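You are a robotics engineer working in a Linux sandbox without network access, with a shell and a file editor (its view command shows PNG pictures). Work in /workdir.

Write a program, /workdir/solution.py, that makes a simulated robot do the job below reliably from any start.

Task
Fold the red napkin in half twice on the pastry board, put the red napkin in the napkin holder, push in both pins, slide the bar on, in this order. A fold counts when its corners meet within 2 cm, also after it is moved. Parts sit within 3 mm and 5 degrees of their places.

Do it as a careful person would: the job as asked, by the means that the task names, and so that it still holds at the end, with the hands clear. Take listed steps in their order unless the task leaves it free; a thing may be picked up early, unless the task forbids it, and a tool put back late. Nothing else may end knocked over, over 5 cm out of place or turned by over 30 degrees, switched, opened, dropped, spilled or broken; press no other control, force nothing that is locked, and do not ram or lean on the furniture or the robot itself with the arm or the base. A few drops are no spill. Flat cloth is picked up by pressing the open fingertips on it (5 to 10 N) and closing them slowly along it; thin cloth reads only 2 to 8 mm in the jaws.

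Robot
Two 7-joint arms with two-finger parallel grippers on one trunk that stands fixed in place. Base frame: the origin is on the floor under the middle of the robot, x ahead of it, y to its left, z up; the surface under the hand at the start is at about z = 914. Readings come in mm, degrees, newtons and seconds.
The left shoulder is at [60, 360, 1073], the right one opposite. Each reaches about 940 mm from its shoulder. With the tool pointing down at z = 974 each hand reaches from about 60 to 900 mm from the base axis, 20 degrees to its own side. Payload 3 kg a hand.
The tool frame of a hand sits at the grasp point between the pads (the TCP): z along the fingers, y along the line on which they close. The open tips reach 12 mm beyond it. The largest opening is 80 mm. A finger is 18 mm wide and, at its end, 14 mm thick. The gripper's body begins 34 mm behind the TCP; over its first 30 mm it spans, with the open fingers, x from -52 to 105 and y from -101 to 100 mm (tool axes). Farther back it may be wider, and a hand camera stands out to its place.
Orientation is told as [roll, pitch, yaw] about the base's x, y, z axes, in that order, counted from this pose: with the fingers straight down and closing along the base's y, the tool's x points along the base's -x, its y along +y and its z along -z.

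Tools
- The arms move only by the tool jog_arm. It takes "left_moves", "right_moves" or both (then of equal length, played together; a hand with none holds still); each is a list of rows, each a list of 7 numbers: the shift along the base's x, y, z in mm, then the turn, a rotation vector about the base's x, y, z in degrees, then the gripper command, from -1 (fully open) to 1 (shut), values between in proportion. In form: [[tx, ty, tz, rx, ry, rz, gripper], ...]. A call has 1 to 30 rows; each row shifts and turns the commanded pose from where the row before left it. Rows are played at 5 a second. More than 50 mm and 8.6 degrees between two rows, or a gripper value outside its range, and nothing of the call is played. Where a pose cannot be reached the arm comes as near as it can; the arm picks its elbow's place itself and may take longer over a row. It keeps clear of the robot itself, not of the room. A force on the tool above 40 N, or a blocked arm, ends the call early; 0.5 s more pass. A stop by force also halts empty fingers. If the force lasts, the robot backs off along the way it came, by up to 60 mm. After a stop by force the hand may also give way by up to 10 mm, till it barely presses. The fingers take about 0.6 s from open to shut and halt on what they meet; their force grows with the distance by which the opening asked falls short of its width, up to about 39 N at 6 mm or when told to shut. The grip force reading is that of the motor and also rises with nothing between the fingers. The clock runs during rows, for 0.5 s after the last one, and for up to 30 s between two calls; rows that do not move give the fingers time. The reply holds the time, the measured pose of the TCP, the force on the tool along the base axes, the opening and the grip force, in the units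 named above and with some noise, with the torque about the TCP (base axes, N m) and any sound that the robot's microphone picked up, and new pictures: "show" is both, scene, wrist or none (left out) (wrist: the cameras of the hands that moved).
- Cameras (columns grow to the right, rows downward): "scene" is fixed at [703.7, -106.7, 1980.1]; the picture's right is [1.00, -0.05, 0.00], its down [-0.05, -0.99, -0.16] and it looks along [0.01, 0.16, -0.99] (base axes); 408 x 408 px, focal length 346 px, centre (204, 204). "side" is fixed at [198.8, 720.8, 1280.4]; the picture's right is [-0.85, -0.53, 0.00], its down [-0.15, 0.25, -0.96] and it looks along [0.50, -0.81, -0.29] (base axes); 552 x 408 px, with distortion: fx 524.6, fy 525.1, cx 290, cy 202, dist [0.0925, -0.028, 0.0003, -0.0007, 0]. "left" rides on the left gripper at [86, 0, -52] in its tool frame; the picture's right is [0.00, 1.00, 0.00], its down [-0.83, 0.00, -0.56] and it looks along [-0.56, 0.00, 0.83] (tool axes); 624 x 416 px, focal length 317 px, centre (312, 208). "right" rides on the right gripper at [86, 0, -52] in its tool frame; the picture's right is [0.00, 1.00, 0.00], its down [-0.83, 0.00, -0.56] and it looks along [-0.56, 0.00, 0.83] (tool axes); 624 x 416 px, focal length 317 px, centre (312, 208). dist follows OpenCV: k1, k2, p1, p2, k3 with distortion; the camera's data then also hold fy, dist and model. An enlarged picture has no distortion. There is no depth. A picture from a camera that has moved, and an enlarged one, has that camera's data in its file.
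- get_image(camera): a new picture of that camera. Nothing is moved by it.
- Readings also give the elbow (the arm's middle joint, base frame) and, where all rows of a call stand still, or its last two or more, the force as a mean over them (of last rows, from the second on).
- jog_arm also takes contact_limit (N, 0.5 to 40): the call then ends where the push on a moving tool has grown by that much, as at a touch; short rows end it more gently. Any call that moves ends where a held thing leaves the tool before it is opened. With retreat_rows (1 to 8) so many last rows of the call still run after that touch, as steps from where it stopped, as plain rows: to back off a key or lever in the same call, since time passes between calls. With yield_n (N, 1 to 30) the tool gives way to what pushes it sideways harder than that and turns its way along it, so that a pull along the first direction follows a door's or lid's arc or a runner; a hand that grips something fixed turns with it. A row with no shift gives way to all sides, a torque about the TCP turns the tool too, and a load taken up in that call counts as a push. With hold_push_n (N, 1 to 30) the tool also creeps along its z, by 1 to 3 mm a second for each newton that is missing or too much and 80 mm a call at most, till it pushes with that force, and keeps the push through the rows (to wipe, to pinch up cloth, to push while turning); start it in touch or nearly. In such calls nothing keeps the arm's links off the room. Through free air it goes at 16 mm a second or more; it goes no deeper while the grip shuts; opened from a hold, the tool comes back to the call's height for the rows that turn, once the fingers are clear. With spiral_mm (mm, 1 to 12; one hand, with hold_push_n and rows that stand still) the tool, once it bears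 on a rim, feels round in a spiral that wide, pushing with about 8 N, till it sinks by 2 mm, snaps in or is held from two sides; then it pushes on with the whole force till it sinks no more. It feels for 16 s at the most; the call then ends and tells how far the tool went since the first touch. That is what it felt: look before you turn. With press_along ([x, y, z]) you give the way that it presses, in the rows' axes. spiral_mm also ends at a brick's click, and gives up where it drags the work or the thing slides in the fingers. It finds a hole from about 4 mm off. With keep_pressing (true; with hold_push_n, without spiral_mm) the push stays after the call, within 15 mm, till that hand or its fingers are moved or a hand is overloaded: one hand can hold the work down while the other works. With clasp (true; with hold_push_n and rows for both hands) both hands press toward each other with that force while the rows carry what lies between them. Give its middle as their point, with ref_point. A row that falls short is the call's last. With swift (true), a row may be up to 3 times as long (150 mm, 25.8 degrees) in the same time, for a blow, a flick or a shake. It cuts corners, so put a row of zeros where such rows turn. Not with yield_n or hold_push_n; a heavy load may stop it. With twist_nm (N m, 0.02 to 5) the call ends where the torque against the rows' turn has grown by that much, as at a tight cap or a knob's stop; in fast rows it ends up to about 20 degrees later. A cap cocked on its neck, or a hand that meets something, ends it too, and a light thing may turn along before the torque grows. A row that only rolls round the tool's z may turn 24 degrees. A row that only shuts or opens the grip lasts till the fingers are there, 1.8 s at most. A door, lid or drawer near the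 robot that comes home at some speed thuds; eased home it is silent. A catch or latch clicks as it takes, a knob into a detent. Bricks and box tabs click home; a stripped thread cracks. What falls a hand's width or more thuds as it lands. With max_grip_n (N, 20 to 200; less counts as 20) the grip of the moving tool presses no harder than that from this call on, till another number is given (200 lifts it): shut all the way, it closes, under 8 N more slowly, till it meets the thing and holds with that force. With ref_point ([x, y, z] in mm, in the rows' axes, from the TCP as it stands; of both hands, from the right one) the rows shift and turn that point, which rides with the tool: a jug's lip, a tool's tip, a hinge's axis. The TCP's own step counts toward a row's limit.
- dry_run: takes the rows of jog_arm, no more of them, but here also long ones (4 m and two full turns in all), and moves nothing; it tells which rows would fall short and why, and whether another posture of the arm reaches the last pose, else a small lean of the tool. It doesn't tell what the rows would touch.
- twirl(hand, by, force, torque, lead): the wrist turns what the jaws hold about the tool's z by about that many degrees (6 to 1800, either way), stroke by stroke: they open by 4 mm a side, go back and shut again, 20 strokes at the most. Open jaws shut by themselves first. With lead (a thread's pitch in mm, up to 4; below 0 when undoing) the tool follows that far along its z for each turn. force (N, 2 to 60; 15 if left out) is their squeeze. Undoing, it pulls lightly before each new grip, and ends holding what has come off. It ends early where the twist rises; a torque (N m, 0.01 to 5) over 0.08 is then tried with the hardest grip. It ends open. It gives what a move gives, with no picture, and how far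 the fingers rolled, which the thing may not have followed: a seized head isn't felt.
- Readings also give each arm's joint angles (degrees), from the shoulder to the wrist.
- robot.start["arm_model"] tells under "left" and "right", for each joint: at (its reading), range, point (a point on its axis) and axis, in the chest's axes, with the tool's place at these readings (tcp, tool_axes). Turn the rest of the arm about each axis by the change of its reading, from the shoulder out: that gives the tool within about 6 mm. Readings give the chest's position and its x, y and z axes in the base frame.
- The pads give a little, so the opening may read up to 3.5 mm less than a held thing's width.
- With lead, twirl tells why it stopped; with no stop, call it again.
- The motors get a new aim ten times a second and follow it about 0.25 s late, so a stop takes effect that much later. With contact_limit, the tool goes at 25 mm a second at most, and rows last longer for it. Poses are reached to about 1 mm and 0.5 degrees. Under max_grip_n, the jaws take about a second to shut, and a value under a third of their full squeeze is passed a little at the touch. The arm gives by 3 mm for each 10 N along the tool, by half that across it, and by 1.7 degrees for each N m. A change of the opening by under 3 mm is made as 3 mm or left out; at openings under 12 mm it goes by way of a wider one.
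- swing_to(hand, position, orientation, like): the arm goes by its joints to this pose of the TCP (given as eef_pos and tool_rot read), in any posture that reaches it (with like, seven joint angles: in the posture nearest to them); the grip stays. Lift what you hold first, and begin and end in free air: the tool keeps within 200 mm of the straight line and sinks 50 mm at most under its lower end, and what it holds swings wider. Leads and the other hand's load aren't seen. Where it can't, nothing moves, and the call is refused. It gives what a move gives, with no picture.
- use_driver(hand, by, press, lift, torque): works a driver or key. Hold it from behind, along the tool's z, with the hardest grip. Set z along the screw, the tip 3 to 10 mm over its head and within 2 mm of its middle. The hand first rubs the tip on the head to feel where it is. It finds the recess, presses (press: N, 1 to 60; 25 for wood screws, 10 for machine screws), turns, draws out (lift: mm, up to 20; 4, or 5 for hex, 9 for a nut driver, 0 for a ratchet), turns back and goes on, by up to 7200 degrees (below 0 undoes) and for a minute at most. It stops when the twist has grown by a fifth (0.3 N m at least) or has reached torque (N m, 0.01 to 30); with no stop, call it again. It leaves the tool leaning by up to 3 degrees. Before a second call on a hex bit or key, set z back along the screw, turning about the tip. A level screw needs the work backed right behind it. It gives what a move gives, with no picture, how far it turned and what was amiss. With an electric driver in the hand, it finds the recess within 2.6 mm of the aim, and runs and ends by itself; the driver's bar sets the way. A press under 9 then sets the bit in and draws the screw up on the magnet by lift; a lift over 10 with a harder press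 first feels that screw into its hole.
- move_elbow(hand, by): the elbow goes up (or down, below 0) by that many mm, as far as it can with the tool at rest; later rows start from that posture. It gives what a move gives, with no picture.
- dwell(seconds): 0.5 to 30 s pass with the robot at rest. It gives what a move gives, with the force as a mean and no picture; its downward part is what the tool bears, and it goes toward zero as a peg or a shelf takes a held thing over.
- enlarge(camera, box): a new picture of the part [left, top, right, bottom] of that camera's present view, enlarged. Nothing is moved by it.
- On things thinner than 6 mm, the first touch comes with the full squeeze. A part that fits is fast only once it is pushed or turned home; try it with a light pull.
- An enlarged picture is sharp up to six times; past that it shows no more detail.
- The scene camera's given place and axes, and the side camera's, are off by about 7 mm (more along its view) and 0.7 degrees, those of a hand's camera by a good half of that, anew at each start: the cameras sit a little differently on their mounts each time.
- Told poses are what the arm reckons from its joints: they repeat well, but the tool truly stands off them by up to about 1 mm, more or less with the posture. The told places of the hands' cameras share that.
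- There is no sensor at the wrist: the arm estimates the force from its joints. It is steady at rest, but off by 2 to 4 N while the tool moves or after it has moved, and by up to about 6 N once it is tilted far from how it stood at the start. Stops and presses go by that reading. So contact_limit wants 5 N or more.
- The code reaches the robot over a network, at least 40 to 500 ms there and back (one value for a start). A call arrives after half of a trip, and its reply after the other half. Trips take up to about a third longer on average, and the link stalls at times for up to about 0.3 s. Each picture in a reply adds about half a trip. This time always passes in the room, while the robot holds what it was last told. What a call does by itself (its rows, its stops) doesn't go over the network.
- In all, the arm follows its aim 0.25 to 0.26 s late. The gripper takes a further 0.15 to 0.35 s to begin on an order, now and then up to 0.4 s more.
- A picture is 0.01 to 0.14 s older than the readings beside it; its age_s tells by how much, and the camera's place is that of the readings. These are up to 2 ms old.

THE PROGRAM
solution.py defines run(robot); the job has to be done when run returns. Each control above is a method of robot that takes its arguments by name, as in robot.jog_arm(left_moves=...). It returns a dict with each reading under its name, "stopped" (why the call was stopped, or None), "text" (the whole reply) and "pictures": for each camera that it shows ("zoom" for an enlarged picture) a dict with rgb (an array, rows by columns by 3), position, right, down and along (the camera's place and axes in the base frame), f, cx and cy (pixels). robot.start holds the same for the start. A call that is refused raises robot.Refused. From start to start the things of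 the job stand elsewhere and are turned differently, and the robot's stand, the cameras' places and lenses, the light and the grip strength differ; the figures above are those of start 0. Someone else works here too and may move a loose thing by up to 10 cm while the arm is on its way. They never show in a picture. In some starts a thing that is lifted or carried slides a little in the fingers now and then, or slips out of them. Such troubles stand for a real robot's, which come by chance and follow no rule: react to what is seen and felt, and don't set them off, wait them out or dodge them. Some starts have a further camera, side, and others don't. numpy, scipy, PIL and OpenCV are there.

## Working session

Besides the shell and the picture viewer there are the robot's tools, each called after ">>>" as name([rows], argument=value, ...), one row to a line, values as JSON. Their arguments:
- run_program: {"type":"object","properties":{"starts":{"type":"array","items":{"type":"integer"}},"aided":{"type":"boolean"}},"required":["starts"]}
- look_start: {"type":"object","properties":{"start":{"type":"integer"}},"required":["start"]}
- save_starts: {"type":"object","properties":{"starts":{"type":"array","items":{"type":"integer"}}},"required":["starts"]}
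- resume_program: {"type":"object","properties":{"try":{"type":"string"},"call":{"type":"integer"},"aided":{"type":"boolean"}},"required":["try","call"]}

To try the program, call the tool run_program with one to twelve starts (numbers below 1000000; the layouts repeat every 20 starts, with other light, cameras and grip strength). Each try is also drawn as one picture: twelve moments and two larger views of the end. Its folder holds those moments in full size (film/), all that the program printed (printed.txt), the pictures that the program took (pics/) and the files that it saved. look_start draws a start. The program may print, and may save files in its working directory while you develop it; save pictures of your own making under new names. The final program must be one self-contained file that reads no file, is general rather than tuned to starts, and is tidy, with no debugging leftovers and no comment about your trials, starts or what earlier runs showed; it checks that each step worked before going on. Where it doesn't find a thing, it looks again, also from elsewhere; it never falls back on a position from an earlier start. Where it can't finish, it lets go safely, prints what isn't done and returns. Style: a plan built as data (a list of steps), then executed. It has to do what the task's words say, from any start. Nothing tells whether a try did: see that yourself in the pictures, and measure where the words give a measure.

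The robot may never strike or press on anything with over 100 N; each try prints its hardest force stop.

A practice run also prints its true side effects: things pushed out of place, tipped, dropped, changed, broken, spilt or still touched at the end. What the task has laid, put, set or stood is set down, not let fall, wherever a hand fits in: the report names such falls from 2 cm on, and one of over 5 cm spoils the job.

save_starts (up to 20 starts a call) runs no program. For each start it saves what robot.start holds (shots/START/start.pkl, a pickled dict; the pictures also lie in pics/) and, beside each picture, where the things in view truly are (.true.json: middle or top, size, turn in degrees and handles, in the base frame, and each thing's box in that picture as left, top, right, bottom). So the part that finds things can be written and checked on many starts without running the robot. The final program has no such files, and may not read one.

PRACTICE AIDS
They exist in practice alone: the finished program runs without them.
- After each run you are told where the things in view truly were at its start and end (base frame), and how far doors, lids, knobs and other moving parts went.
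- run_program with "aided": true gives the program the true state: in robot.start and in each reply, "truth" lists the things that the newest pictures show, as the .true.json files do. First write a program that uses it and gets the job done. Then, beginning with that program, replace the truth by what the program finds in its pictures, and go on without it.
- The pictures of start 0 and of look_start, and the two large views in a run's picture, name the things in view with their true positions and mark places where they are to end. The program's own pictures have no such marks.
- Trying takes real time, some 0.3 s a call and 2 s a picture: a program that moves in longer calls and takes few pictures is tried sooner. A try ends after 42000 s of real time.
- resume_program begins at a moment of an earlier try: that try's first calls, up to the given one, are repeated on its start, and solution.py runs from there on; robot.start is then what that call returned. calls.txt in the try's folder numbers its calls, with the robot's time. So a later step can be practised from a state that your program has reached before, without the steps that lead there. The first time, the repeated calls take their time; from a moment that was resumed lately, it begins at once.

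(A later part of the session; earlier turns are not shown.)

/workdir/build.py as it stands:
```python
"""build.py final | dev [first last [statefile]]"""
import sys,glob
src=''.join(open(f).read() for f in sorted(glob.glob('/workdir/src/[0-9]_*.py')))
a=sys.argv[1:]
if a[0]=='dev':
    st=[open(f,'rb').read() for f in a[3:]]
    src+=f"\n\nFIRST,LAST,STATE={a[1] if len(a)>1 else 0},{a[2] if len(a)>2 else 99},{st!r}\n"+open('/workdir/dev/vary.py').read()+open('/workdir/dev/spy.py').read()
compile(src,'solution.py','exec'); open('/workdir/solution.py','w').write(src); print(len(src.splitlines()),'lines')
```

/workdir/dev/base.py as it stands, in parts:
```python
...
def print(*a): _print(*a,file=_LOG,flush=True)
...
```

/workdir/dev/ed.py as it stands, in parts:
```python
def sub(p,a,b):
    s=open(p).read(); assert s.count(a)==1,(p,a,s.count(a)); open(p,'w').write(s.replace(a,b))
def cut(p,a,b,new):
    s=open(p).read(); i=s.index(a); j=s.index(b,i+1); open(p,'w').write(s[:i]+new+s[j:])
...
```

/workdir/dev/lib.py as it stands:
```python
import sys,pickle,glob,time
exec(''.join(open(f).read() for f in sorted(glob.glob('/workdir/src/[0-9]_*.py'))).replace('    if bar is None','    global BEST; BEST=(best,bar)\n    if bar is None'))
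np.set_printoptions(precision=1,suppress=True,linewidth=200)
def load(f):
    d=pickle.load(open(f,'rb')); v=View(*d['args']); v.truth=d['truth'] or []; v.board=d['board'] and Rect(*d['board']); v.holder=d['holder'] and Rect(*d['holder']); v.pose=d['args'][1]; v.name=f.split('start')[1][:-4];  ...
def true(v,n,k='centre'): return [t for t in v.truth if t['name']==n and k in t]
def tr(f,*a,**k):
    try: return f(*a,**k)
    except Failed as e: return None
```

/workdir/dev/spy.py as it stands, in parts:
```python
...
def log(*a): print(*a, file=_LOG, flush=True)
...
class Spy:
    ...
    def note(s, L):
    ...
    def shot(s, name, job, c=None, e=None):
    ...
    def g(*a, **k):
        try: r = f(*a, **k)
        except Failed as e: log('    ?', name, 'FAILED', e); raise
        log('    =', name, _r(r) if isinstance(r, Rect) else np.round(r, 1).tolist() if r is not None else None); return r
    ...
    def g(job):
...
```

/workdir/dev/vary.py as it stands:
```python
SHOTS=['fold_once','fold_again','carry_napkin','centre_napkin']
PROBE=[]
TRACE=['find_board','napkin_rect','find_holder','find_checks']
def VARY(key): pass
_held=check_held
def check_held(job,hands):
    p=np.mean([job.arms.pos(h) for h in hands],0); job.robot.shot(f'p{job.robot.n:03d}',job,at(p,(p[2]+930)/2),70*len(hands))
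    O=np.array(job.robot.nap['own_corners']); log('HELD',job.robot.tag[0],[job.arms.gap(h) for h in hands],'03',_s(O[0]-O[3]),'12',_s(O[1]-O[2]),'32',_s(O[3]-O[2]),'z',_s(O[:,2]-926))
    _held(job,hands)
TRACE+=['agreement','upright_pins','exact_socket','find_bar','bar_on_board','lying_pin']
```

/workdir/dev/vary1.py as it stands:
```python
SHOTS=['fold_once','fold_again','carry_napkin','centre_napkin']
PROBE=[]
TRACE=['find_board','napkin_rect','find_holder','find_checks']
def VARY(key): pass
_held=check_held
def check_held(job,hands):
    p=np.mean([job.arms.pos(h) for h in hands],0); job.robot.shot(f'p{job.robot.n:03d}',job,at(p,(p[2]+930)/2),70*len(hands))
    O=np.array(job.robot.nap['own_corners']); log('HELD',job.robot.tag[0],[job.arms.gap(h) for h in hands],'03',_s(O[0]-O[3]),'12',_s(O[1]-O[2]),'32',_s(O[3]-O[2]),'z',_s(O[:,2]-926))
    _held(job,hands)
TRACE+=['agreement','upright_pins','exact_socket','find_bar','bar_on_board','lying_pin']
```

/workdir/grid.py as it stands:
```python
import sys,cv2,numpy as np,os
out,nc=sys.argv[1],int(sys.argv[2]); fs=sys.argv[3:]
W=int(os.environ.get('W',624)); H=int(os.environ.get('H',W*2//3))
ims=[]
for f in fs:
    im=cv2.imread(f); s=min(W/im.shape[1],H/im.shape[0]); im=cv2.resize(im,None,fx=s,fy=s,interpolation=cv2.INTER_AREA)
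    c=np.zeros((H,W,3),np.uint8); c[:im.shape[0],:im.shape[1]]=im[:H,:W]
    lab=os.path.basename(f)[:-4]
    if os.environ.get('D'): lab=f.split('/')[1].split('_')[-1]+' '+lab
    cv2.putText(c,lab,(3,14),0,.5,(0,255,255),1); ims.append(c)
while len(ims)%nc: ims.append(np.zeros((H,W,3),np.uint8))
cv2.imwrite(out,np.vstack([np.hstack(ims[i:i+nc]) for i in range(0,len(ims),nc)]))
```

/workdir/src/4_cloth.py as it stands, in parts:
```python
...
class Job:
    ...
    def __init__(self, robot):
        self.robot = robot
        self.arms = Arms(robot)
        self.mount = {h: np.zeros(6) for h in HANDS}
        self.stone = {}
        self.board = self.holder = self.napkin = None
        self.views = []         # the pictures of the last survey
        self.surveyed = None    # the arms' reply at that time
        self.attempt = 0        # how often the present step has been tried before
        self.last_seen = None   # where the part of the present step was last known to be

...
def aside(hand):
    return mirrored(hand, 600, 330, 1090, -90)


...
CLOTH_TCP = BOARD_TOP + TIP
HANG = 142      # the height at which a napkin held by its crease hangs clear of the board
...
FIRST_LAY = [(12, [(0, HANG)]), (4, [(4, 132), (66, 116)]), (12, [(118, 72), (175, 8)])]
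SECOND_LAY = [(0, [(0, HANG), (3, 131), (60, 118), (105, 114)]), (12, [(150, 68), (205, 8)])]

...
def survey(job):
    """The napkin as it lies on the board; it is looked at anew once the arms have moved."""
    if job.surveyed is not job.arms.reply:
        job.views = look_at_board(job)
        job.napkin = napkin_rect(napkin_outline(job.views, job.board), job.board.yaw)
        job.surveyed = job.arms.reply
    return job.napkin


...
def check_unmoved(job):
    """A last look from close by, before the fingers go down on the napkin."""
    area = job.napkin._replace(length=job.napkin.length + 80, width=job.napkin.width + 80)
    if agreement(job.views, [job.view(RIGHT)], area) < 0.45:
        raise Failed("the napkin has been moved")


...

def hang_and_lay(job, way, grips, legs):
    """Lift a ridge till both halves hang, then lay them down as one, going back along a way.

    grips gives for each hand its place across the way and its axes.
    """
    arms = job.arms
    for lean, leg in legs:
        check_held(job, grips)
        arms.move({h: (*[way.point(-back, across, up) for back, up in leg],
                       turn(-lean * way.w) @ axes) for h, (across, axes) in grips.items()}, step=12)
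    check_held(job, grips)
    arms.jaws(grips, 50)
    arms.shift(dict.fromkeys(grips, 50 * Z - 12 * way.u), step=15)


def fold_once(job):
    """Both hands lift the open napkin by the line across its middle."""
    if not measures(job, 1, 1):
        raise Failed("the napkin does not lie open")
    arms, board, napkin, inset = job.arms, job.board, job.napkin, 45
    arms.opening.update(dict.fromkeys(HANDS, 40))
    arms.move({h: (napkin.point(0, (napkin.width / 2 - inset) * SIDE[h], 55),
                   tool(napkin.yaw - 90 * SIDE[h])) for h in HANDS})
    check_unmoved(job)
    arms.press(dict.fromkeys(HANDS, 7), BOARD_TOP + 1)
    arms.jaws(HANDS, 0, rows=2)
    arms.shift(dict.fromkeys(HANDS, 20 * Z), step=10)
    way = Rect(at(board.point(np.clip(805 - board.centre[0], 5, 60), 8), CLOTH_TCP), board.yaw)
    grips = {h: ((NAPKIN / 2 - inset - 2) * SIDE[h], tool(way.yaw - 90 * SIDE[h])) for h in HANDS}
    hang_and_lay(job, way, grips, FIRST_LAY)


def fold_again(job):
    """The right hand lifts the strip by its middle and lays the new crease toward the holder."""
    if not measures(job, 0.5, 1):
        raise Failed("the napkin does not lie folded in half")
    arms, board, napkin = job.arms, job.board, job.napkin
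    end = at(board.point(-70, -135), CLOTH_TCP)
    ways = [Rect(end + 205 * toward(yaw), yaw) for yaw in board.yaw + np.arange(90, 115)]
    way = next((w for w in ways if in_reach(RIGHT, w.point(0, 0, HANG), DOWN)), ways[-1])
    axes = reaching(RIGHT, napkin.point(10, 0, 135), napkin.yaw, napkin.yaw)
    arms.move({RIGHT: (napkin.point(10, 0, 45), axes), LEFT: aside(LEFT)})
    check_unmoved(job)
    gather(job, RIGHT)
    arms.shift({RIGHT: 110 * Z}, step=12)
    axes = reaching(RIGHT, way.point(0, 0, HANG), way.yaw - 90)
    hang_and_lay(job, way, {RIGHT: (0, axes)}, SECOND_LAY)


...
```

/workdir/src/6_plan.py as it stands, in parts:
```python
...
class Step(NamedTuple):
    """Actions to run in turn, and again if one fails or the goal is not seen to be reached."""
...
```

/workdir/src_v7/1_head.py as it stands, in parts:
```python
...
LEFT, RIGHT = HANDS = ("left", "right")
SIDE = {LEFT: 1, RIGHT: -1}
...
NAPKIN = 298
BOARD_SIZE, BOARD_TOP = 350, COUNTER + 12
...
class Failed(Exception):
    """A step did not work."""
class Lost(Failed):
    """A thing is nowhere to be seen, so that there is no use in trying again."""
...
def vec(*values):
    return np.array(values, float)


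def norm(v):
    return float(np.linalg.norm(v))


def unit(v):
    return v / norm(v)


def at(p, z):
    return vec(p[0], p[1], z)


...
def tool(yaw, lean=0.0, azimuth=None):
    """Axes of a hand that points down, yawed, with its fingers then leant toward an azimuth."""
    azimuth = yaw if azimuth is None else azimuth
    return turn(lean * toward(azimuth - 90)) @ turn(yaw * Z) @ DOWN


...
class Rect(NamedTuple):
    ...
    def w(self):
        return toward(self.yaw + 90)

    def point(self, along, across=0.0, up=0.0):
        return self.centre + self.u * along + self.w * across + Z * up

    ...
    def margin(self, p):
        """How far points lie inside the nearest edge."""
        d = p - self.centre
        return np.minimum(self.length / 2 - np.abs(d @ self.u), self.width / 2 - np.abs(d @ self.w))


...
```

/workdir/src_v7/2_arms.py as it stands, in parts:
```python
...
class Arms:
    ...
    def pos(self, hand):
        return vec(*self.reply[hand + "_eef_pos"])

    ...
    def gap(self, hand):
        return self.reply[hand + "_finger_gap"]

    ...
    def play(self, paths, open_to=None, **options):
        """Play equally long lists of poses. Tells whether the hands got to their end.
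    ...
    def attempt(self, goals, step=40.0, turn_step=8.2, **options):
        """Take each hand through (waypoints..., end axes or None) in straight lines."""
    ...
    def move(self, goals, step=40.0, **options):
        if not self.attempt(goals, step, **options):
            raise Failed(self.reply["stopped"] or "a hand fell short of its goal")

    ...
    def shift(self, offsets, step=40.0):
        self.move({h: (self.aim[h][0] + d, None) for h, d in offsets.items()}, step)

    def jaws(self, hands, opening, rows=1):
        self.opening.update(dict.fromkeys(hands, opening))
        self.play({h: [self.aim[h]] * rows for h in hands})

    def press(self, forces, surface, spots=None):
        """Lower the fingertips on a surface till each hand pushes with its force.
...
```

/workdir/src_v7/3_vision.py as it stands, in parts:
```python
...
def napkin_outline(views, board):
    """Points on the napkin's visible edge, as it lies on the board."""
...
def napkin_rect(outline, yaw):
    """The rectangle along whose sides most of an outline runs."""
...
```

```bash
cd /workdir && ls runs/052_start105/state* && cp dev/vary1.py dev/vary.py && cat >> dev/vary.py <<'EOF'
def close(job,name):
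    s=job.robot; s.n+=1; L=s.r.enlarge(camera='right',box=[192,260,432,416]); s.note(L)
    cv2.imwrite(f'z{s.n:03d}_{name}.png',L['pictures']['zoom']['rgb'][:,:,::-1])
def pinch(job):
    arms, napkin = job.arms, survey(job)
    opening, flap = 32, 18
    pinned = napkin.point(0, flap - napkin.width / 2)
    log('BOARD margin of crease', job.board.margin(napkin.point(0,-napkin.width/2)))
    arms.opening[RIGHT] = opening
    arms.move({RIGHT: (at(pinned - opening / 2 * napkin.w, CLOTH_TCP + 60), tool(napkin.yaw, 3, napkin.yaw + 90)), LEFT: aside(LEFT)})
    touch = arms.press({RIGHT: 5}, BOARD_TOP + 3)[RIGHT]; close(job,'pressed')
    arms.attempt({RIGHT: (at(pinned - 10 * napkin.w, arms.aim[RIGHT][0][2]), None)}, 2, open_to=20); close(job,'20')
    arms.attempt({RIGHT: (at(pinned - 7 * napkin.w, arms.aim[RIGHT][0][2]), None)}, 2, open_to=14); close(job,'14')
    arms.attempt({RIGHT: (at(pinned - 6 * napkin.w, touch - 1), None)})
    arms.jaws([RIGHT], 0); close(job,'shut'); log('PINCH',arms.gap(RIGHT))
    arms.jaws([RIGHT], 30); arms.shift({RIGHT: 50 * Z}, step=20)
TEST=[Step('p',[pinch,pinch],tries=1)]
EOF
python3 build.py dev 0 99 runs/052_start105/state_72.pkl
```

```text
runs/052_start105/state_0.pkl
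runs/052_start105/state_12.pkl
runs/052_start105/state_15.pkl
runs/052_start105/state_32.pkl
runs/052_start105/state_35.pkl
runs/052_start105/state_53.pkl
runs/052_start105/state_56.pkl
runs/052_start105/state_61.pkl
runs/052_start105/state_64.pkl
runs/052_start105/state_69.pkl
runs/052_start105/state_72.pkl
runs/052_start105/state_74.pkl
runs/052_start105/state_91.pkl
1438 lines
```

>>> resume_program(try="050_start105", call=62, aided=true)

```text
start 105: the program ran to its end; ended at 153 s after 34 calls; force stops 0; side effects: none; picture: runs/053_start105/film.png
truly, at the start (base frame, mm): red napkin middle [722.0, 29.0, 928.0], its own corners [[573.0, 172.0, 927.0], [573.0, -108.0, 927.0], [869.0, -119.0, 927.0], [871.0, 175.0, 927.0]], 96% lying open; pastry board top [730.0, 24.0, 926.0], turned -93.0 degrees; napkin holder top [690.0, -300.0, 922.0], turned 0.0 degrees; weight bar middle [722.0, 313.0, 923.0], turned 5.0 degrees; brass pin middle [602.0, 401.0, 946.0], turned -60.0 degrees; brass pin middle [646.0, 426.0, 946.0], turned -60.0 degrees; bottle stopper middle [661.0, 253.0, 924.0], turned -174.0 degrees; pin block middle [624.0, 414.0, 924.0], turned 30.0 degrees; pastry board middle [730.0, 24.0, 920.0], turned -93.0 degrees; napkin holder middle [690.0, -300.0, 927.0], turned 0.0 degrees
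truly, at the end (base frame, mm): red napkin middle [661.0, -27.0, 928.0], its own corners [[739.0, 39.0, 929.0], [741.0, 33.0, 927.0], [746.0, 25.0, 927.0], [743.0, 26.0, 930.0]], 27% lying open; pastry board top [730.0, 23.0, 926.0], turned -93.0 degrees; napkin holder top [690.0, -300.0, 922.0], turned 0.0 degrees; weight bar middle [722.0, 313.0, 923.0], turned 5.0 degrees; brass pin middle [602.0, 401.0, 946.0], turned -60.0 degrees; brass pin middle [646.0, 426.0, 946.0], turned -60.0 degrees; pastry board middle [730.0, 23.0, 920.0], turned -93.0 degrees; pin block middle [624.0, 414.0, 924.0], turned 30.0 degrees; bottle stopper middle [661.0, 253.0, 924.0], turned -174.0 degrees; napkin holder middle [690.0, -300.0, 927.0], turned 0.0 degrees; cutlery drawer middle [736.0, -255.0, 786.0], slid to 0.0 (shut 0.0, open 380.0); towel drawer middle [737.0, 172.0, 787.0], slid to 0.0 (shut 0.0, open 380.0); wrap drawer middle [740.0, 527.0, 789.0], slid to 0.0 (shut 0.0, open 380.0); tea towel middle [960.0, 501.0, 917.0], its own corners [[793.0, 615.0, 915.0], [795.0, 611.0, 917.0], [802.0, 612.0, 918.0], [807.0, 612.0, 920.0]], 27% lying open
truly, parts that move: cutlery drawer slides from 0 (shut) to 380 (open) mm: 0 at the start, 0 to 0 on the way, 0 at the end; towel drawer slides from 0 (shut) to 380 (open) mm: 0 at the start, 0 to 0 on the way, 0 at the end; wrap drawer slides from 0 (shut) to 380 (open) mm: 0 at the start, 0 to 0 on the way, 0 at the end
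Done.
```

```bash
cd /workdir; grep -v "view\|T pin\|T brass\|T weight\|T bottle\|T past\|T napkin h" runs/053_start105/log.txt | cut -c1-130; python3 - <<'EOF'
import glob,cv2,numpy as np
for f in glob.glob('/workdir/runs/053*/z*.png'):
    im=cv2.imread(f).astype(float); im=255*np.clip(im/np.percentile(im,99),0,1)**.6; cv2.imwrite(f.replace('/z0','/y0'),im)
EOF
W=390 python3 grid.py v/g.png 4 runs/053*/y0*.png
```

```text
      T red napkin 731,21,929 734,13,927 739,7,927 735,9,930 top 943.0 open 0.27
STEP p call 0
  #1 t=110.4/3 | l 700.1,129.5,1130.4 r0,0,-90 F0.6,-0.8,-0.3 g79.8 | r 699.4,-130.3,1130.2 r-0,0,90 F1,-2.2,-0.8 g80.0  
    = find_board [729,22.9 yaw -2.6 350x350]
    = napkin_rect [651.6,-50.6 yaw -7.0 151x156]
BOARD margin of crease 20.16931584440252
  #4 t=115.3/8 | l 600.8,330,1091 r0,0,-90 F0.6,-1.9,-0.5 g79.8 | r 641.6,-127.2,997.7 r3,0,-8 F2.3,-0.9,-0.1 g32.1  
  #5 t=116.8/4 | r 642,-126.4,947.5 r3,0,-8 F0.8,-1,-0.2 g32.1  
  #6 t=118.0/6 | r 641.7,-126.2,940.2 r3,0,-8 F0.4,-0.2,0.8 g32.1  
  #7 t=119.1/10 | r 642,-126.1,939.7 r3,0,-8 F-0.4,-1.1,3.9 g32.0  
  #9 t=121.3/18 | r 643,-121.4,940 r3,0,-8 F-0.1,-2.8,5.5 g19.9  
      T red napkin 731,20,929 733,13,927 739,6,927 735,8,930 top 944.0 open 0.27
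  #11 t=123.2/18 | r 643,-118,940 r3,0,-7 F2,-2.1,4.7 g14.0  
      T red napkin 731,21,929 733,13,927 739,6,927 735,9,930 top 943.0 open 0.27
  #13 t=124.8/12 | r 643,-116.7,940.3 r3,0,-7 F1.8,-1.8,3 g13.9  
  #14 t=126.2/13 | r 642.9,-116.3,940.6 r3,0,-7 F1.6,-1.6,2.7 g0.0  
      T red napkin 731,19,929 733,12,927 738,5,927 735,6,930 top 944.0 open 0.27
PINCH 0.0
  #16 t=128.3/16 | r 642.8,-116.4,939.9 r3,0,-7 F1,-1.3,1 g29.9  
  #17 t=129.8/11 | r 643.4,-116.8,989.1 r3,0,-7 F0.3,-0.8,-0.3 g30.0  
  #18 t=133.9/7 | l 699.9,130.3,1131.1 r0,0,-90 F0.8,-0.9,-0.6 g79.8 | r 699.6,-131,1129.8 r-0,0,90 F-0.3,-0.1,0.5 g80.0  
      T red napkin 736,30,929 738,23,927 743,16,927 739,18,930 top 944.0 open 0.27
    = find_board [729.3,23 yaw -2.8 350x350]
    = napkin_rect [654.1,-39.2 yaw -8.8 151x155]
BOARD margin of crease 31.98960668575242
  #21 t=139.0/10 | l 599.9,330.9,1090.4 r0,0,-90 F1.1,-1.5,0.1 g79.8 | r 642.8,-115,997.5 r3,0,-9 F0.9,-2,2 g32.2  
  #22 t=140.5/5 | r 642,-115.5,946.7 r3,0,-9 F0,-1.2,0.1 g32.2  
  #23 t=141.8/8 | r 642.2,-115.2,939.8 r3,0,-9 F-0.1,-0.8,3.7 g32.1  
  #25 t=144.0/21 | r 643.9,-109.1,940.1 r3,0,-9 F0.1,-2.6,3.1 g20.2  
      T red napkin 735,30,929 738,23,927 743,16,927 739,18,930 top 944.0 open 0.27
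  #27 t=145.8/12 | r 643.5,-106.4,940.2 r3,0,-9 F0.2,-1.9,3.8 g14.0  
      T red napkin 735,30,929 738,23,927 742,16,927 739,18,930 top 943.0 open 0.27
  #29 t=147.4/13 | r 643.9,-105.6,940.5 r3,0,-9 F0.3,-0.7,2.9 g14.0  
  #30 t=149.2/22 | r 643.9,-105.5,940.6 r3,0,-9 F0.1,-0.6,4.1 g0.0  
      T red napkin 735,29,929 737,22,927 742,15,927 738,16,930 top 945.0 open 0.27
PINCH 0.0
  #32 t=151.2/15 | r 643.8,-105.6,940.4 r3,0,-9 F0.2,-0.4,1.9 g30.0  
  #33 t=152.7/8 | r 643.8,-105.5,990.1 r3,0,-9 F0.7,-1.8,-0.1 g30.0  
END real 287[ WARN:0@0.072] global loadsave.cpp:1063 imwrite_ Unsupported depth image for selected encoder is fallbacked to CV_8U.
```

View /workdir/v/g.png

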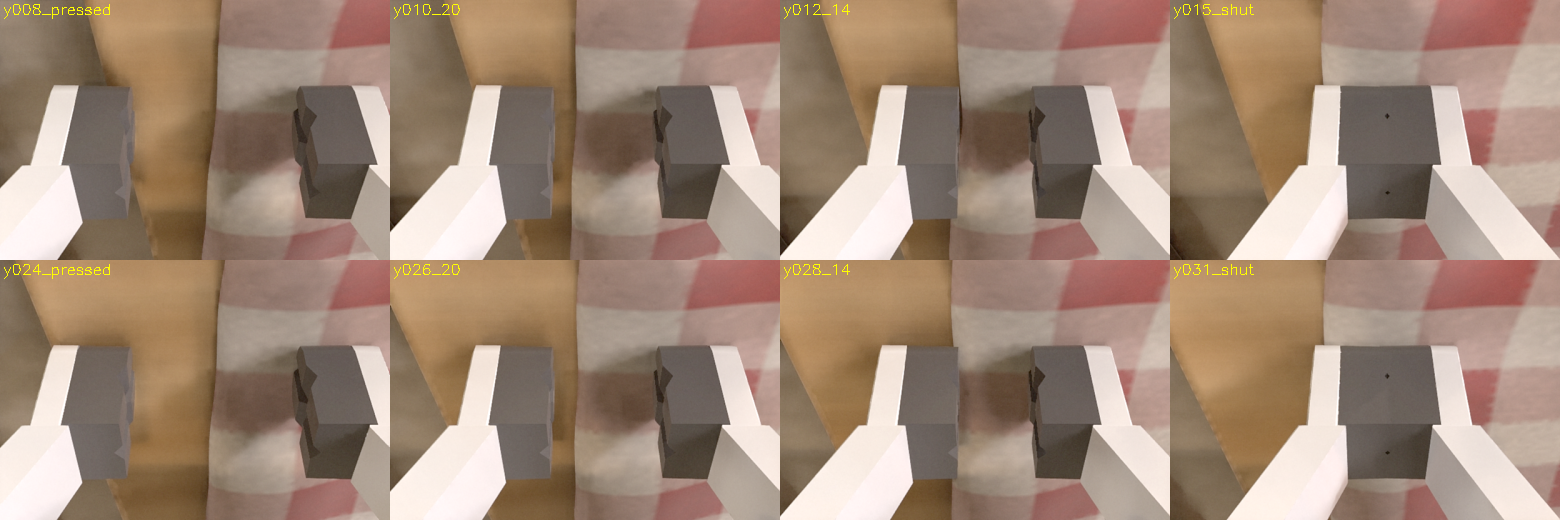

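```bash
cd /workdir && cat >> dev/vary1.py <<'EOF'
def close(job,name,box=(192,260,432,416)):
    s=job.robot; s.n+=1; L=s.r.enlarge(camera='right',box=list(box)); s.note(L)
    im=L['pictures']['zoom']['rgb'][:,:,::-1].astype(float)
    cv2.imwrite(f'z{s.n:03d}_{name}.png',np.uint8(255*np.clip(im/np.percentile(im,99),0,1)**.6))
EOF
cp dev/vary1.py dev/vary.py && cat >> dev/vary.py <<'EOF'
B=(132,176,492,416)
def gather(job, hand):
    arms = job.arms
    touch = arms.press({hand: 9}, BOARD_TOP + 1)[hand]; close(job,'pressed',B)
    for o in (66,52,38):
        arms.play({hand: [arms.aim[hand]] * 4}, open_to=o); close(job,str(o),B)
    arms.move({hand: (at(arms.aim[hand][0], touch + 5), None)}, step=6); close(job,'up',B)
    arms.jaws([hand], 0); close(job,'shut',B)
    arms.shift({hand:20*Z},step=12); close(job,'20',B)
    arms.shift({hand:30*Z},step=12); close(job,'50',B)
    arms.shift({hand:60*Z},step=12); close(job,'110',B)
    raise Lost('stop')
TEST=[Step('p',[fold_again],tries=1)]
def back_off(job): pass
EOF
python3 build.py dev 0 99 runs/052_start105/state_35.pkl; cat > l.sh <<'EOF'
#!/bin/bash
d=$(ls -d runs/* | tail -1); grep -v "view\|T pin\|T brass\|T weight\|T bottle\|T past\|T napkin h\|find_board" $d/log.txt | sed 's/T red napkin/T/; s/| l .*| r/|/; s/t=[0-9./]* //' | cut -c1-110; W=${W:-310} python3 grid.py v/g.png ${1:-5} $d/z0*.png
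EOF
chmod +x l.sh
```

```text
1439 lines
```

>>> resume_program(try="052_start105", call=35, aided=true)

```text
start 105: the program ran to its end; ended at 87 s after 27 calls; force stops 0; side effects: check napkin is still touched; picture: runs/054_start105/film.png
truly, at the start (base frame, mm): red napkin middle [722.0, 29.0, 928.0], its own corners [[573.0, 172.0, 927.0], [573.0, -108.0, 927.0], [869.0, -119.0, 927.0], [871.0, 175.0, 927.0]], 96% lying open; pastry board top [730.0, 24.0, 926.0], turned -93.0 degrees; napkin holder top [690.0, -300.0, 922.0], turned 0.0 degrees; weight bar middle [722.0, 313.0, 923.0], turned 5.0 degrees; brass pin middle [602.0, 401.0, 946.0], turned -60.0 degrees; brass pin middle [646.0, 426.0, 946.0], turned -60.0 degrees; bottle stopper middle [661.0, 253.0, 924.0], turned -174.0 degrees; pin block middle [624.0, 414.0, 924.0], turned 30.0 degrees; pastry board middle [730.0, 24.0, 920.0], turned -93.0 degrees; napkin holder middle [690.0, -300.0, 927.0], turned 0.0 degrees
truly, at the end (base frame, mm): red napkin middle [683.0, 35.0, 988.0], its own corners [[758.0, 69.0, 927.0], [753.0, 1.0, 927.0], [756.0, 2.0, 928.0], [759.0, 57.0, 929.0]], 15% lying open; pastry board top [730.0, 24.0, 926.0], turned -93.0 degrees; napkin holder top [690.0, -300.0, 922.0], turned 0.0 degrees; weight bar middle [722.0, 313.0, 923.0], turned 5.0 degrees; brass pin middle [602.0, 401.0, 946.0], turned -60.0 degrees; brass pin middle [646.0, 426.0, 946.0], turned -60.0 degrees; pastry board middle [730.0, 24.0, 920.0], turned -93.0 degrees; pin block middle [624.0, 414.0, 924.0], turned 30.0 degrees; bottle stopper middle [661.0, 253.0, 924.0], turned -174.0 degrees; towel drawer middle [737.0, 172.0, 787.0], slid to 0.0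 (shut 0.0, open 380.0); napkin holder middle [690.0, -300.0, 927.0], turned 0.0 degrees; wrap drawer middle [740.0, 527.0, 789.0], slid to 0.0 (shut 0.0, open 380.0); cutlery drawer middle [736.0, -255.0, 786.0], slid to 0.0 (shut 0.0, open 380.0); tea towel middle [960.0, 501.0, 917.0], its own corners [[793.0, 615.0, 915.0], [795.0, 611.0, 917.0], [802.0, 612.0, 918.0], [807.0, 612.0, 920.0]], 27% lying open
truly, parts that move: cutlery drawer slides from 0 (shut) to 380 (open) mm: 0 at the start, 0 to 0 on the way, 0 at the end; towel drawer slides from 0 (shut) to 380 (open) mm: 0 at the start, 0 to 0 on the way, 0 at the end; wrap drawer slides from 0 (shut) to 380 (open) mm: 0 at the start, 0 to 0 on the way, 0 at the end
p: stop
Not done: p
```

```bash
cd /workdir; ./l.sh
```

```text
      T 756,180,927 741,-115,926 744,-119,927 759,179,927 top 933.0 open 0.51
STEP p call 0
ACT fold_again
  #1 | 700.5,-130,1130.4 r-0,0,90 F1.6,-1.4,-0.2 g80.0  
    = napkin_rect [676.4,33.5 yaw -2.7 147x297]
  #4 | 687.3,32.6,973.7 r0,0,-3 F2.5,-1.7,0.8 g80.0  
    = agreement 0.9
  #6 | r 687.8,32.4,944.1 r0,0,-3 F-0.2,-1.9,1 g80.0  
  #7 | r 687.8,33.5,939.5 r0,-0,-3 F-1.1,-2.5,7.4 g80.0  
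  #8 | r 687.9,33.5,939.5 r0,-0,-3 F-1.7,-2.4,9 g80.0  
      T 757,180,927 741,-115,927 744,-119,927 759,179,927 top 934.0 open 0.51
  #10 | r 688.1,33.2,939.6 r0,-0,-3 F2,-0.1,8.8 g65.7  
      T 757,173,927 743,-109,927 745,-112,927 759,171,927 top 943.0 open 0.49
  #12 | r 688.1,33.6,939.5 r0,-0,-3 F-0.1,-1.7,8.7 g51.7  
      T 757,166,927 743,-102,927 745,-105,927 759,165,927 top 950.0 open 0.47
  #14 | r 688.2,33.5,939.6 r0,-0,-3 F-0.1,-3.3,7.5 g37.2  
      T 756,159,927 743,-95,927 745,-98,927 759,157,927 top 958.0 open 0.44
  #16 | r 687.4,32.9,942.4 r0,-0,-3 F1,-0.5,0.3 g36.8  
      T 757,158,927 743,-95,927 746,-98,927 759,157,927 top 958.0 open 0.45
  #18 | r 687.4,32.8,943.5 r0,-0,-3 F0.9,-1,3.4 g2.5  
      T 757,158,927 746,-88,927 750,-86,927 759,148,928 top 964.0 open 0.42
  #20 | r 687.4,33.6,962.6 r0,-0,-3 F0.7,0,0.2 g2.5  
      T 757,155,927 746,-84,927 750,-83,927 759,144,928 top 980.0 open 0.41
  #22 | r 687.9,32.7,992.6 r0,-0,-3 F-1,-1.7,-0.1 g2.5  
      T 760,135,927 749,-68,927 753,-66,927 762,124,928 top 1009.0 open 0.35
  #24 | r 687.2,32.9,1052.4 r0,-0,-3 F0.1,-0.9,-1 g2.5  
      T 758,69,927 753,1,927 756,2,928 759,57,929 top 1068.0 open 0.15
FAIL fold_again Lost('stop') 
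RES fold_again spread 68 2,67,-1 -3,-1,-1 0,0,0 3,55,1
END real 358
```

View /workdir/v/g.png

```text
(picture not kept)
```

```bash
cd /workdir && cp dev/vary1.py dev/vary.py && cat >> dev/vary.py <<'EOF'
B=(132,176,492,416)
def gather(job, hand):
    arms = job.arms
    arms.press({hand: 9}, BOARD_TOP + 1)
    arms.play({hand: [arms.aim[hand]] * 7}, open_to=56); close(job,'56',B)
    arms.shift({hand: 20 * Z}, step=10)
    arms.opening[hand] = 20
    arms.press({hand: 8}, BOARD_TOP + 1); close(job,'pressed',B)
    arms.jaws([hand], 0, rows=2); close(job,'shut',B)
    arms.shift({hand:20*Z},step=12); close(job,'20',B)
    arms.shift({hand:-12*Z},step=12)
TEST=[Step('p',[fold_again],tries=1)]
EOF
python3 build.py dev 0 99 runs/052_start105/state_35.pkl
```

```text
1437 lines
```

>>> resume_program(try="052_start105", call=35, aided=true)

```text
start 105: the program ran to its end; ended at 97 s after 28 calls; force stops 0; side effects: none; picture: runs/055_start105/film.png
truly, at the start (base frame, mm): red napkin middle [722.0, 29.0, 928.0], its own corners [[573.0, 172.0, 927.0], [573.0, -108.0, 927.0], [869.0, -119.0, 927.0], [871.0, 175.0, 927.0]], 96% lying open; pastry board top [730.0, 24.0, 926.0], turned -93.0 degrees; napkin holder top [690.0, -300.0, 922.0], turned 0.0 degrees; weight bar middle [722.0, 313.0, 923.0], turned 5.0 degrees; brass pin middle [602.0, 401.0, 946.0], turned -60.0 degrees; brass pin middle [646.0, 426.0, 946.0], turned -60.0 degrees; bottle stopper middle [661.0, 253.0, 924.0], turned -174.0 degrees; pin block middle [624.0, 414.0, 924.0], turned 30.0 degrees; pastry board middle [730.0, 24.0, 920.0], turned -93.0 degrees; napkin holder middle [690.0, -300.0, 927.0], turned 0.0 degrees
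truly, at the end (base frame, mm): red napkin middle [652.0, -45.0, 929.0], its own corners [[731.0, 20.0, 929.0], [725.0, 20.0, 928.0], [731.0, 15.0, 927.0], [731.0, 21.0, 930.0]], 26% lying open; pastry board top [730.0, 24.0, 926.0], turned -93.0 degrees; napkin holder top [690.0, -300.0, 922.0], turned 0.0 degrees; weight bar middle [722.0, 313.0, 923.0], turned 5.0 degrees; brass pin middle [602.0, 401.0, 946.0], turned -60.0 degrees; brass pin middle [646.0, 426.0, 946.0], turned -60.0 degrees; pastry board middle [730.0, 24.0, 920.0], turned -93.0 degrees; pin block middle [624.0, 414.0, 924.0], turned 30.0 degrees; bottle stopper middle [661.0, 253.0, 924.0], turned -174.0 degrees; napkin holder middle [690.0, -300.0, 927.0], turned 0.0 degrees; cutlery drawer middle [736.0, -255.0, 786.0], slid to 0.0 (shut 0.0, open 380.0); towel drawer middle [737.0, 172.0, 787.0], slid to 0.0 (shut 0.0, open 380.0); wrap drawer middle [740.0, 527.0, 789.0], slid to 0.0 (shut 0.0, open 380.0); tea towel middle [960.0, 501.0, 917.0], its own corners [[793.0, 615.0, 915.0], [795.0, 611.0, 917.0], [802.0, 612.0, 918.0], [807.0, 612.0, 920.0]], 27% lying open
truly, parts that move: towel drawer slides from 0 (shut) to 380 (open) mm: 0 at the start, 0 to 0 on the way, 0 at the end; cutlery drawer slides from 0 (shut) to 380 (open) mm: 0 at the start, 0 to 0 on the way, 0 at the end; wrap drawer slides from 0 (shut) to 380 (open) mm: 0 at the start, 0 to 0 on the way, 0 at the end
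Done.
```

```bash
cd /workdir; ./l.sh; d=$(ls -d runs/* | tail -1); W=390 python3 grid.py v/g.png 4 $d/z0*.png $d/s_p*.png $d/s_fold_again.png
```

```text
      T 756,180,927 741,-115,926 744,-119,927 759,179,927 top 933.0 open 0.51
STEP p call 0
ACT fold_again
  #1 | 700.7,-130,1130.2 r-0,0,90 F1.6,-1.4,0 g80.0  
    = napkin_rect [676.4,33.5 yaw -2.8 147x296]
  #4 | 688.6,32.1,972.8 r0,0,-3 F0.3,-2.6,0.6 g80.0  
    = agreement 0.9
  #6 | r 687.5,33.4,944.6 r0,0,-3 F0.2,-1.9,1.5 g80.0  
  #7 | r 687.8,33.5,939.6 r0,-0,-3 F-1.7,-2.3,10.3 g80.0  
  #8 | r 688.2,33.4,939.7 r0,-0,-3 F0.1,-0.1,8.2 g55.0  
      T 757,168,927 743,-103,927 746,-106,927 759,166,927 top 949.0 open 0.48
  #10 | r 687.4,33.5,955.4 r0,-0,-3 F-0.8,-0.4,-0.6 g54.9  
  #11 | r 687.4,33.6,943.7 r0,-0,-3 F1.6,0.1,0.8 g19.8  
  #12 | r 687.6,33.7,939.6 r0,-0,-3 F0.3,-0.9,7.5 g19.8  
      T 757,168,927 744,-103,927 746,-107,927 760,167,927 top 948.0 open 0.48
  #14 | r 688.3,33.7,939.4 r0,-0,-3 F-0.1,-1.1,6.8 g3.2  
      T 757,164,927 745,-96,927 747,-99,927 760,162,927 top 952.0 open 0.45
  #16 | r 687.6,32.9,955.5 r-0,0,-3 F-0.4,-1.7,-2.1 g3.1  
      T 758,161,927 745,-98,927 747,-101,927 760,160,927 top 962.0 open 0.46
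  #18 | r 687.5,32.9,943.4 r-0,0,-3 F0.6,-1.2,0.8 g3.1  
  #19 | r 687.4,33.9,1053.9 r-0,0,-3 F1,-1,-0.5 g3.1  
      T 753,79,927 754,0,927 757,-20,927 756,78,927 top 1056.0 open 0.2
HELD f [3.1] 03 -3,1,0 12 -3,20,0 32 -1,98,0 z 1,1,1,1
  #21 | r 657.9,-8.1,1052.6 r-0,0,-3 F0.8,-0.3,-0.7 g3.1  
      T 728,32,927 721,32,927 731,22,927 728,38,927 top 1055.0 open 0.13
HELD f [3.1] 03 0,-6,0 12 -10,10,0 32 -3,16,0 z 1,1,1,1
  #23 | r 653,-107.4,945.7 r12,-0,-3 F2.7,-0.3,1.1 g3.2  
      T 726,24,929 720,24,928 731,15,927 725,27,930 top 952.0 open 0.25
HELD f [3.2] 03 1,-3,-1 12 -11,9,1 32 -6,12,3 z 3,2,1,4
  #25 | r 653.1,-107.5,946 r12,0,-3 F3.1,0.4,1.5 g50.1  
  #26 | r 652.5,-119.4,995.7 r12,0,-3 F1.4,-0.9,-2 g50.1  
      T 731,20,929 725,20,928 731,15,927 731,21,930 top 938.0 open 0.26
RES fold_again spread 8 0,5,2 -6,5,1 0,0,0 0,6,3
END real 407
```

View /workdir/v/g.png

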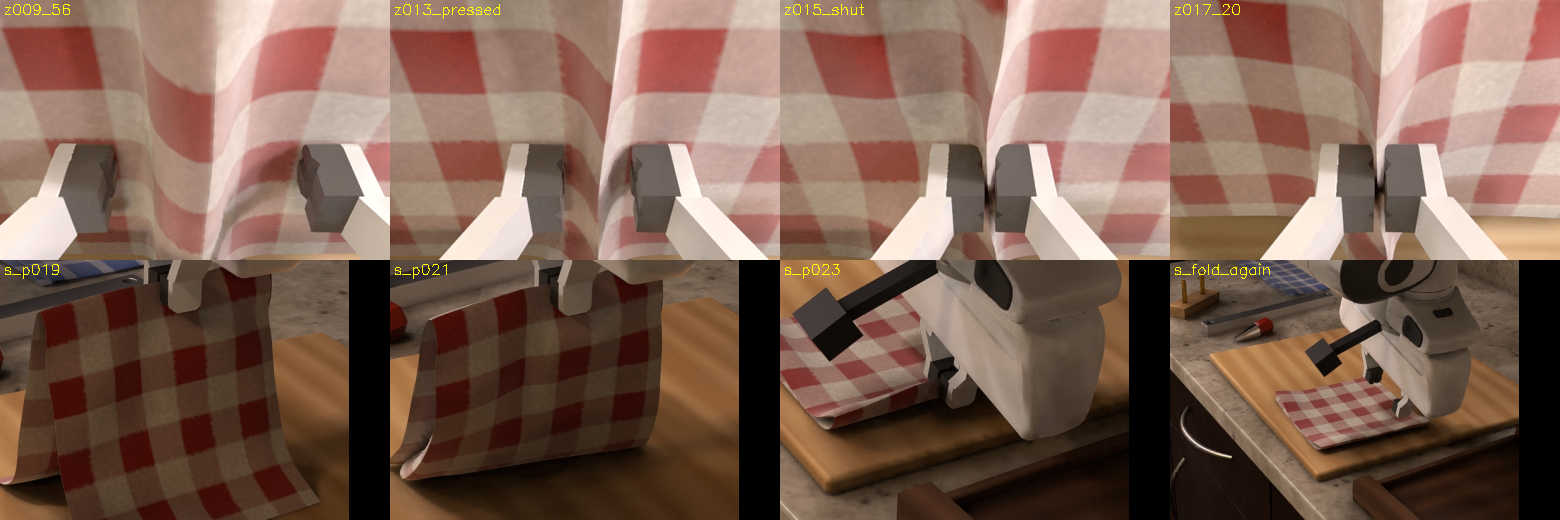

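```bash
cd /workdir && cat > /tmp/e.py <<'EOF'
exec(open('dev/ed.py').read())
cut(C,'def gather','def hang_and_lay','''def pinch(job, hands, opening):
    """Press the open fingertips on the cloth and shut them along it."""
    arms = job.arms
    arms.opening.update(dict.fromkeys(hands, opening))
    arms.press(dict.fromkeys(hands, 7.5), BOARD_TOP + 1)
    arms.jaws(hands, 0, rows=2)


def raise_ridge(job, hand):
    """Buckle two layers together from wide apart; a plain pinch would miss the lower one."""
    arms = job.arms
    arms.press({hand: 9}, BOARD_TOP + 1)
    arms.play({hand: [arms.aim[hand]] * 7}, open_to=56)
    arms.shift({hand: 20 * Z}, step=10)


''')
sub(C,'''    gather(job, RIGHT)
    arms.shift({RIGHT: 110 * Z}, step=12)''','''    raise_ridge(job, RIGHT)
    pinch(job, [RIGHT], 20)
    arms.shift({RIGHT: 125 * Z}, step=12)''')
sub(C,"[(0, HANG), (3, 131), (60, 118), (105, 114)]), (12, [(150, 68), (205, 8)])","[(0, HANG + 6), (3, 140), (60, 128), (105, 123)]), (12, [(152, 74), (210, 8)])")
sub(C,'''    arms.opening.update(dict.fromkeys(HANDS, 40))
    arms.move({h: (napkin.point(0, (napkin.width / 2 - inset) * SIDE[h], 55),
                   tool(napkin.yaw - 90 * SIDE[h])) for h in HANDS})
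    check_unmoved(job)
    arms.press(dict.fromkeys(HANDS, 7), BOARD_TOP + 1)
    arms.jaws(HANDS, 0, rows=2)
''','''    arms.opening.update(dict.fromkeys(HANDS, 38))
    arms.move({h: (on_middle_line(job, (napkin.width / 2 - inset) * SIDE[h]) + 55 * Z,
                   tool(napkin.yaw - 90 * SIDE[h])) for h in HANDS})
    check_unmoved(job)
    pinch(job, HANDS, 38)
''')
sub(C,'''def fold_once(job):''','''def on_middle_line(job, across):
    """A point halfway along the open napkin, measured from the end that lies best on the board."""
    napkin = job.napkin
    end = max((-1, 1), key=lambda e: job.board.margin(napkin.point(e * NAPKIN / 2)))
    along, aside = ((job.outline - napkin.point(0, across)) @ np.c_[end * napkin.u, napkin.w]).T
    edge = along[(np.abs(aside) < 30) & (np.abs(along - NAPKIN / 2) < 25)]
    if not edge.size:
        raise Failed("the napkin's edge is not in view")
    return napkin.point(end * (np.median(edge) - NAPKIN / 2), across)


def fold_once(job):''')
sub(C,'''        job.napkin = napkin_rect(napkin_outline(job.views, job.board), job.board.yaw)
''','''        job.outline = napkin_outline(job.views, job.board)
        job.napkin = napkin_rect(job.outline, job.board.yaw)
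''')
sub(C,'''        self.surveyed = None ''','''        self.outline = None     # the napkin's edge in them
        self.surveyed = None ''')
EOF
python3 /tmp/e.py; sed -i 's/along, aside = ((job.outline/along, beside = ((job.outline/; s/np.abs(aside) < 30/np.abs(beside) < 30/' src/4_cloth.py
cat > /tmp/a.py <<'EOF'
exec(open('/workdir/dev/lib.py').read())
import types
out=[]
for d in sorted(glob.glob('runs/052*')+glob.glob('runs/041*')+glob.glob('runs/039*')):
    fs=[f for f in sorted(glob.glob(d+'/v*.pkl')) if 'calib' not in f][:2]; vs=[load(f) for f in fs]
    j=types.SimpleNamespace(); j.board=tr(find_board,vs)
    if j.board is None: continue
    j.outline=napkin_outline(vs,j.board); j.napkin=napkin_rect(j.outline,j.board.yaw)
    Cn=np.array(true(vs[0],'red napkin','own_corners')[0]['own_corners']); w=unit((Cn[3]-Cn[2])*[1,1,0]); u=vec(w[1],-w[0],0)
    out.append(d.split('start')[1]+':'+','.join(f"{(on_middle_line(j,s*(j.napkin.width/2-45))-Cn[2])@u+149:+.1f}" for s in (1,-1))+f" L{norm(Cn[3]-Cn[0]):.0f}")
print(' | '.join(out))
EOF
python3 /tmp/a.py
cp dev/vary1.py dev/vary.py && cat >> dev/vary.py <<'EOF'
def cpinch(job,opening=32,flap=18,F=5,lean=3,x=0):
    arms, napkin = job.arms, survey(job)
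    pinned = napkin.point(x, flap - napkin.width / 2)
    arms.opening[RIGHT] = opening
    arms.move({RIGHT: (at(pinned - opening / 2 * napkin.w, CLOTH_TCP + 60), tool(napkin.yaw, lean, napkin.yaw + 90)), LEFT: aside(LEFT)})
    touch = arms.press({RIGHT: F}, BOARD_TOP + 3)[RIGHT]; close(job,'pressed')
    arms.attempt({RIGHT: (at(pinned - 10 * napkin.w, arms.aim[RIGHT][0][2]), None)}, 2, open_to=20); close(job,'20')
    arms.attempt({RIGHT: (at(pinned - 7 * napkin.w, arms.aim[RIGHT][0][2]), None)}, 2, open_to=14); close(job,'14')
    arms.attempt({RIGHT: (at(pinned - 6 * napkin.w, touch - 1), None)})
    arms.jaws([RIGHT], 0); close(job,'shut'); log('PINCH',arms.gap(RIGHT)); job.robot.shot(f'p{job.robot.n:03d}',job,arms.pos(RIGHT),50)
    arms.shift({RIGHT: 8 * Z}); arms.jaws([RIGHT], 30); arms.shift({RIGHT: 50 * Z}, step=20)
TEST=[Step('p',[fold_again,cpinch,cpinch],tries=1)]
EOF
python3 build.py dev 0 99 runs/052_start105/state_35.pkl
```

```text
40:+0.1,+1.3 L294 | 41:-0.6,-2.0 L295 | 42:+0.8,-2.3 L295 | 44:-1.4,-0.3 L298 | 45:-1.2,+0.2 L298 | 48:-1.2,+1.5 L298 | 50:-2.5,-0.5 L298 | 52:-1.8,+1.0 L294 | 54:+1.5,+0.3 L295 | 56:+1.0,-0.2 L295 | 33:-1.2,+1.0 L298 | 37:+1.2,+1.7 L298 | 40:+0.1,+1.4 L294 | 42:+1.4,-2.8 L295 | 48:-1.5,+1.9 L298 | 52:-1.7,+0.9 L294 | 56:+0.8,+0.1 L295 | 60:+0.9,+1.3 L294 | 62:-1.2,-1.6 L295 | 67:-0.1,+1.6 L296 | 71:-2.7,-0.8 L298 | 105:-2.5,+0.2 L298 | 107:-3.0,+0.1 L296 | 108:-0.9,+0.7 L298 | 111:-1.2,+0.2 L298 | 112:-3.7,+0.7 L294 | 113:-4.2,-0.9 L298 | 116:-1.0,-0.7 L295 | 117:+1.3,+3.9 L298 | 122:-2.7,-0.6 L295 | 125:-0.7,+0.2 L298 | 145:-3.3,+0.7 L298
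1457 lines
```

>>> resume_program(try="052_start105", call=35, aided=true)

```text
start 105: the program ran to its end; ended at 149 s after 63 calls; force stops 0; side effects: none; picture: runs/056_start105/film.png
truly, at the start (base frame, mm): red napkin middle [722.0, 29.0, 928.0], its own corners [[573.0, 172.0, 927.0], [573.0, -108.0, 927.0], [869.0, -119.0, 927.0], [871.0, 175.0, 927.0]], 96% lying open; pastry board top [730.0, 24.0, 926.0], turned -93.0 degrees; napkin holder top [690.0, -300.0, 922.0], turned 0.0 degrees; weight bar middle [722.0, 313.0, 923.0], turned 5.0 degrees; brass pin middle [602.0, 401.0, 946.0], turned -60.0 degrees; brass pin middle [646.0, 426.0, 946.0], turned -60.0 degrees; bottle stopper middle [661.0, 253.0, 924.0], turned -174.0 degrees; pin block middle [624.0, 414.0, 924.0], turned 30.0 degrees; pastry board middle [730.0, 24.0, 920.0], turned -93.0 degrees; napkin holder middle [690.0, -300.0, 927.0], turned 0.0 degrees
truly, at the end (base frame, mm): red napkin middle [650.0, -60.0, 929.0], its own corners [[726.0, 6.0, 929.0], [719.0, 7.0, 928.0], [730.0, -1.0, 927.0], [725.0, 8.0, 929.0]], 26% lying open; pastry board top [730.0, 24.0, 926.0], turned -93.0 degrees; napkin holder top [690.0, -300.0, 922.0], turned 0.0 degrees; weight bar middle [722.0, 313.0, 923.0], turned 5.0 degrees; brass pin middle [602.0, 401.0, 946.0], turned -60.0 degrees; brass pin middle [646.0, 426.0, 946.0], turned -60.0 degrees; pastry board middle [730.0, 24.0, 920.0], turned -93.0 degrees; pin block middle [624.0, 414.0, 924.0], turned 30.0 degrees; bottle stopper middle [661.0, 253.0, 924.0], turned -174.0 degrees; napkin holder middle [690.0, -300.0, 927.0], turned 0.0 degrees; cutlery drawer middle [736.0, -255.0, 786.0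], slid to 0.0 (shut 0.0, open 380.0); towel drawer middle [737.0, 172.0, 787.0], slid to 0.0 (shut 0.0, open 380.0); wrap drawer middle [740.0, 527.0, 789.0], slid to 0.0 (shut 0.0, open 380.0); tea towel middle [960.0, 501.0, 917.0], its own corners [[793.0, 615.0, 915.0], [795.0, 611.0, 917.0], [802.0, 612.0, 918.0], [807.0, 612.0, 920.0]], 27% lying open
truly, parts that move: towel drawer slides from 0 (shut) to 380 (open) mm: 0 at the start, 0 to 0 on the way, 0 at the end; cutlery drawer slides from 0 (shut) to 380 (open) mm: 0 at the start, 0 to 0 on the way, 0 at the end; wrap drawer slides from 0 (shut) to 380 (open) mm: 0 at the start, 0 to 0 on the way, 0 at the end
Done.
```

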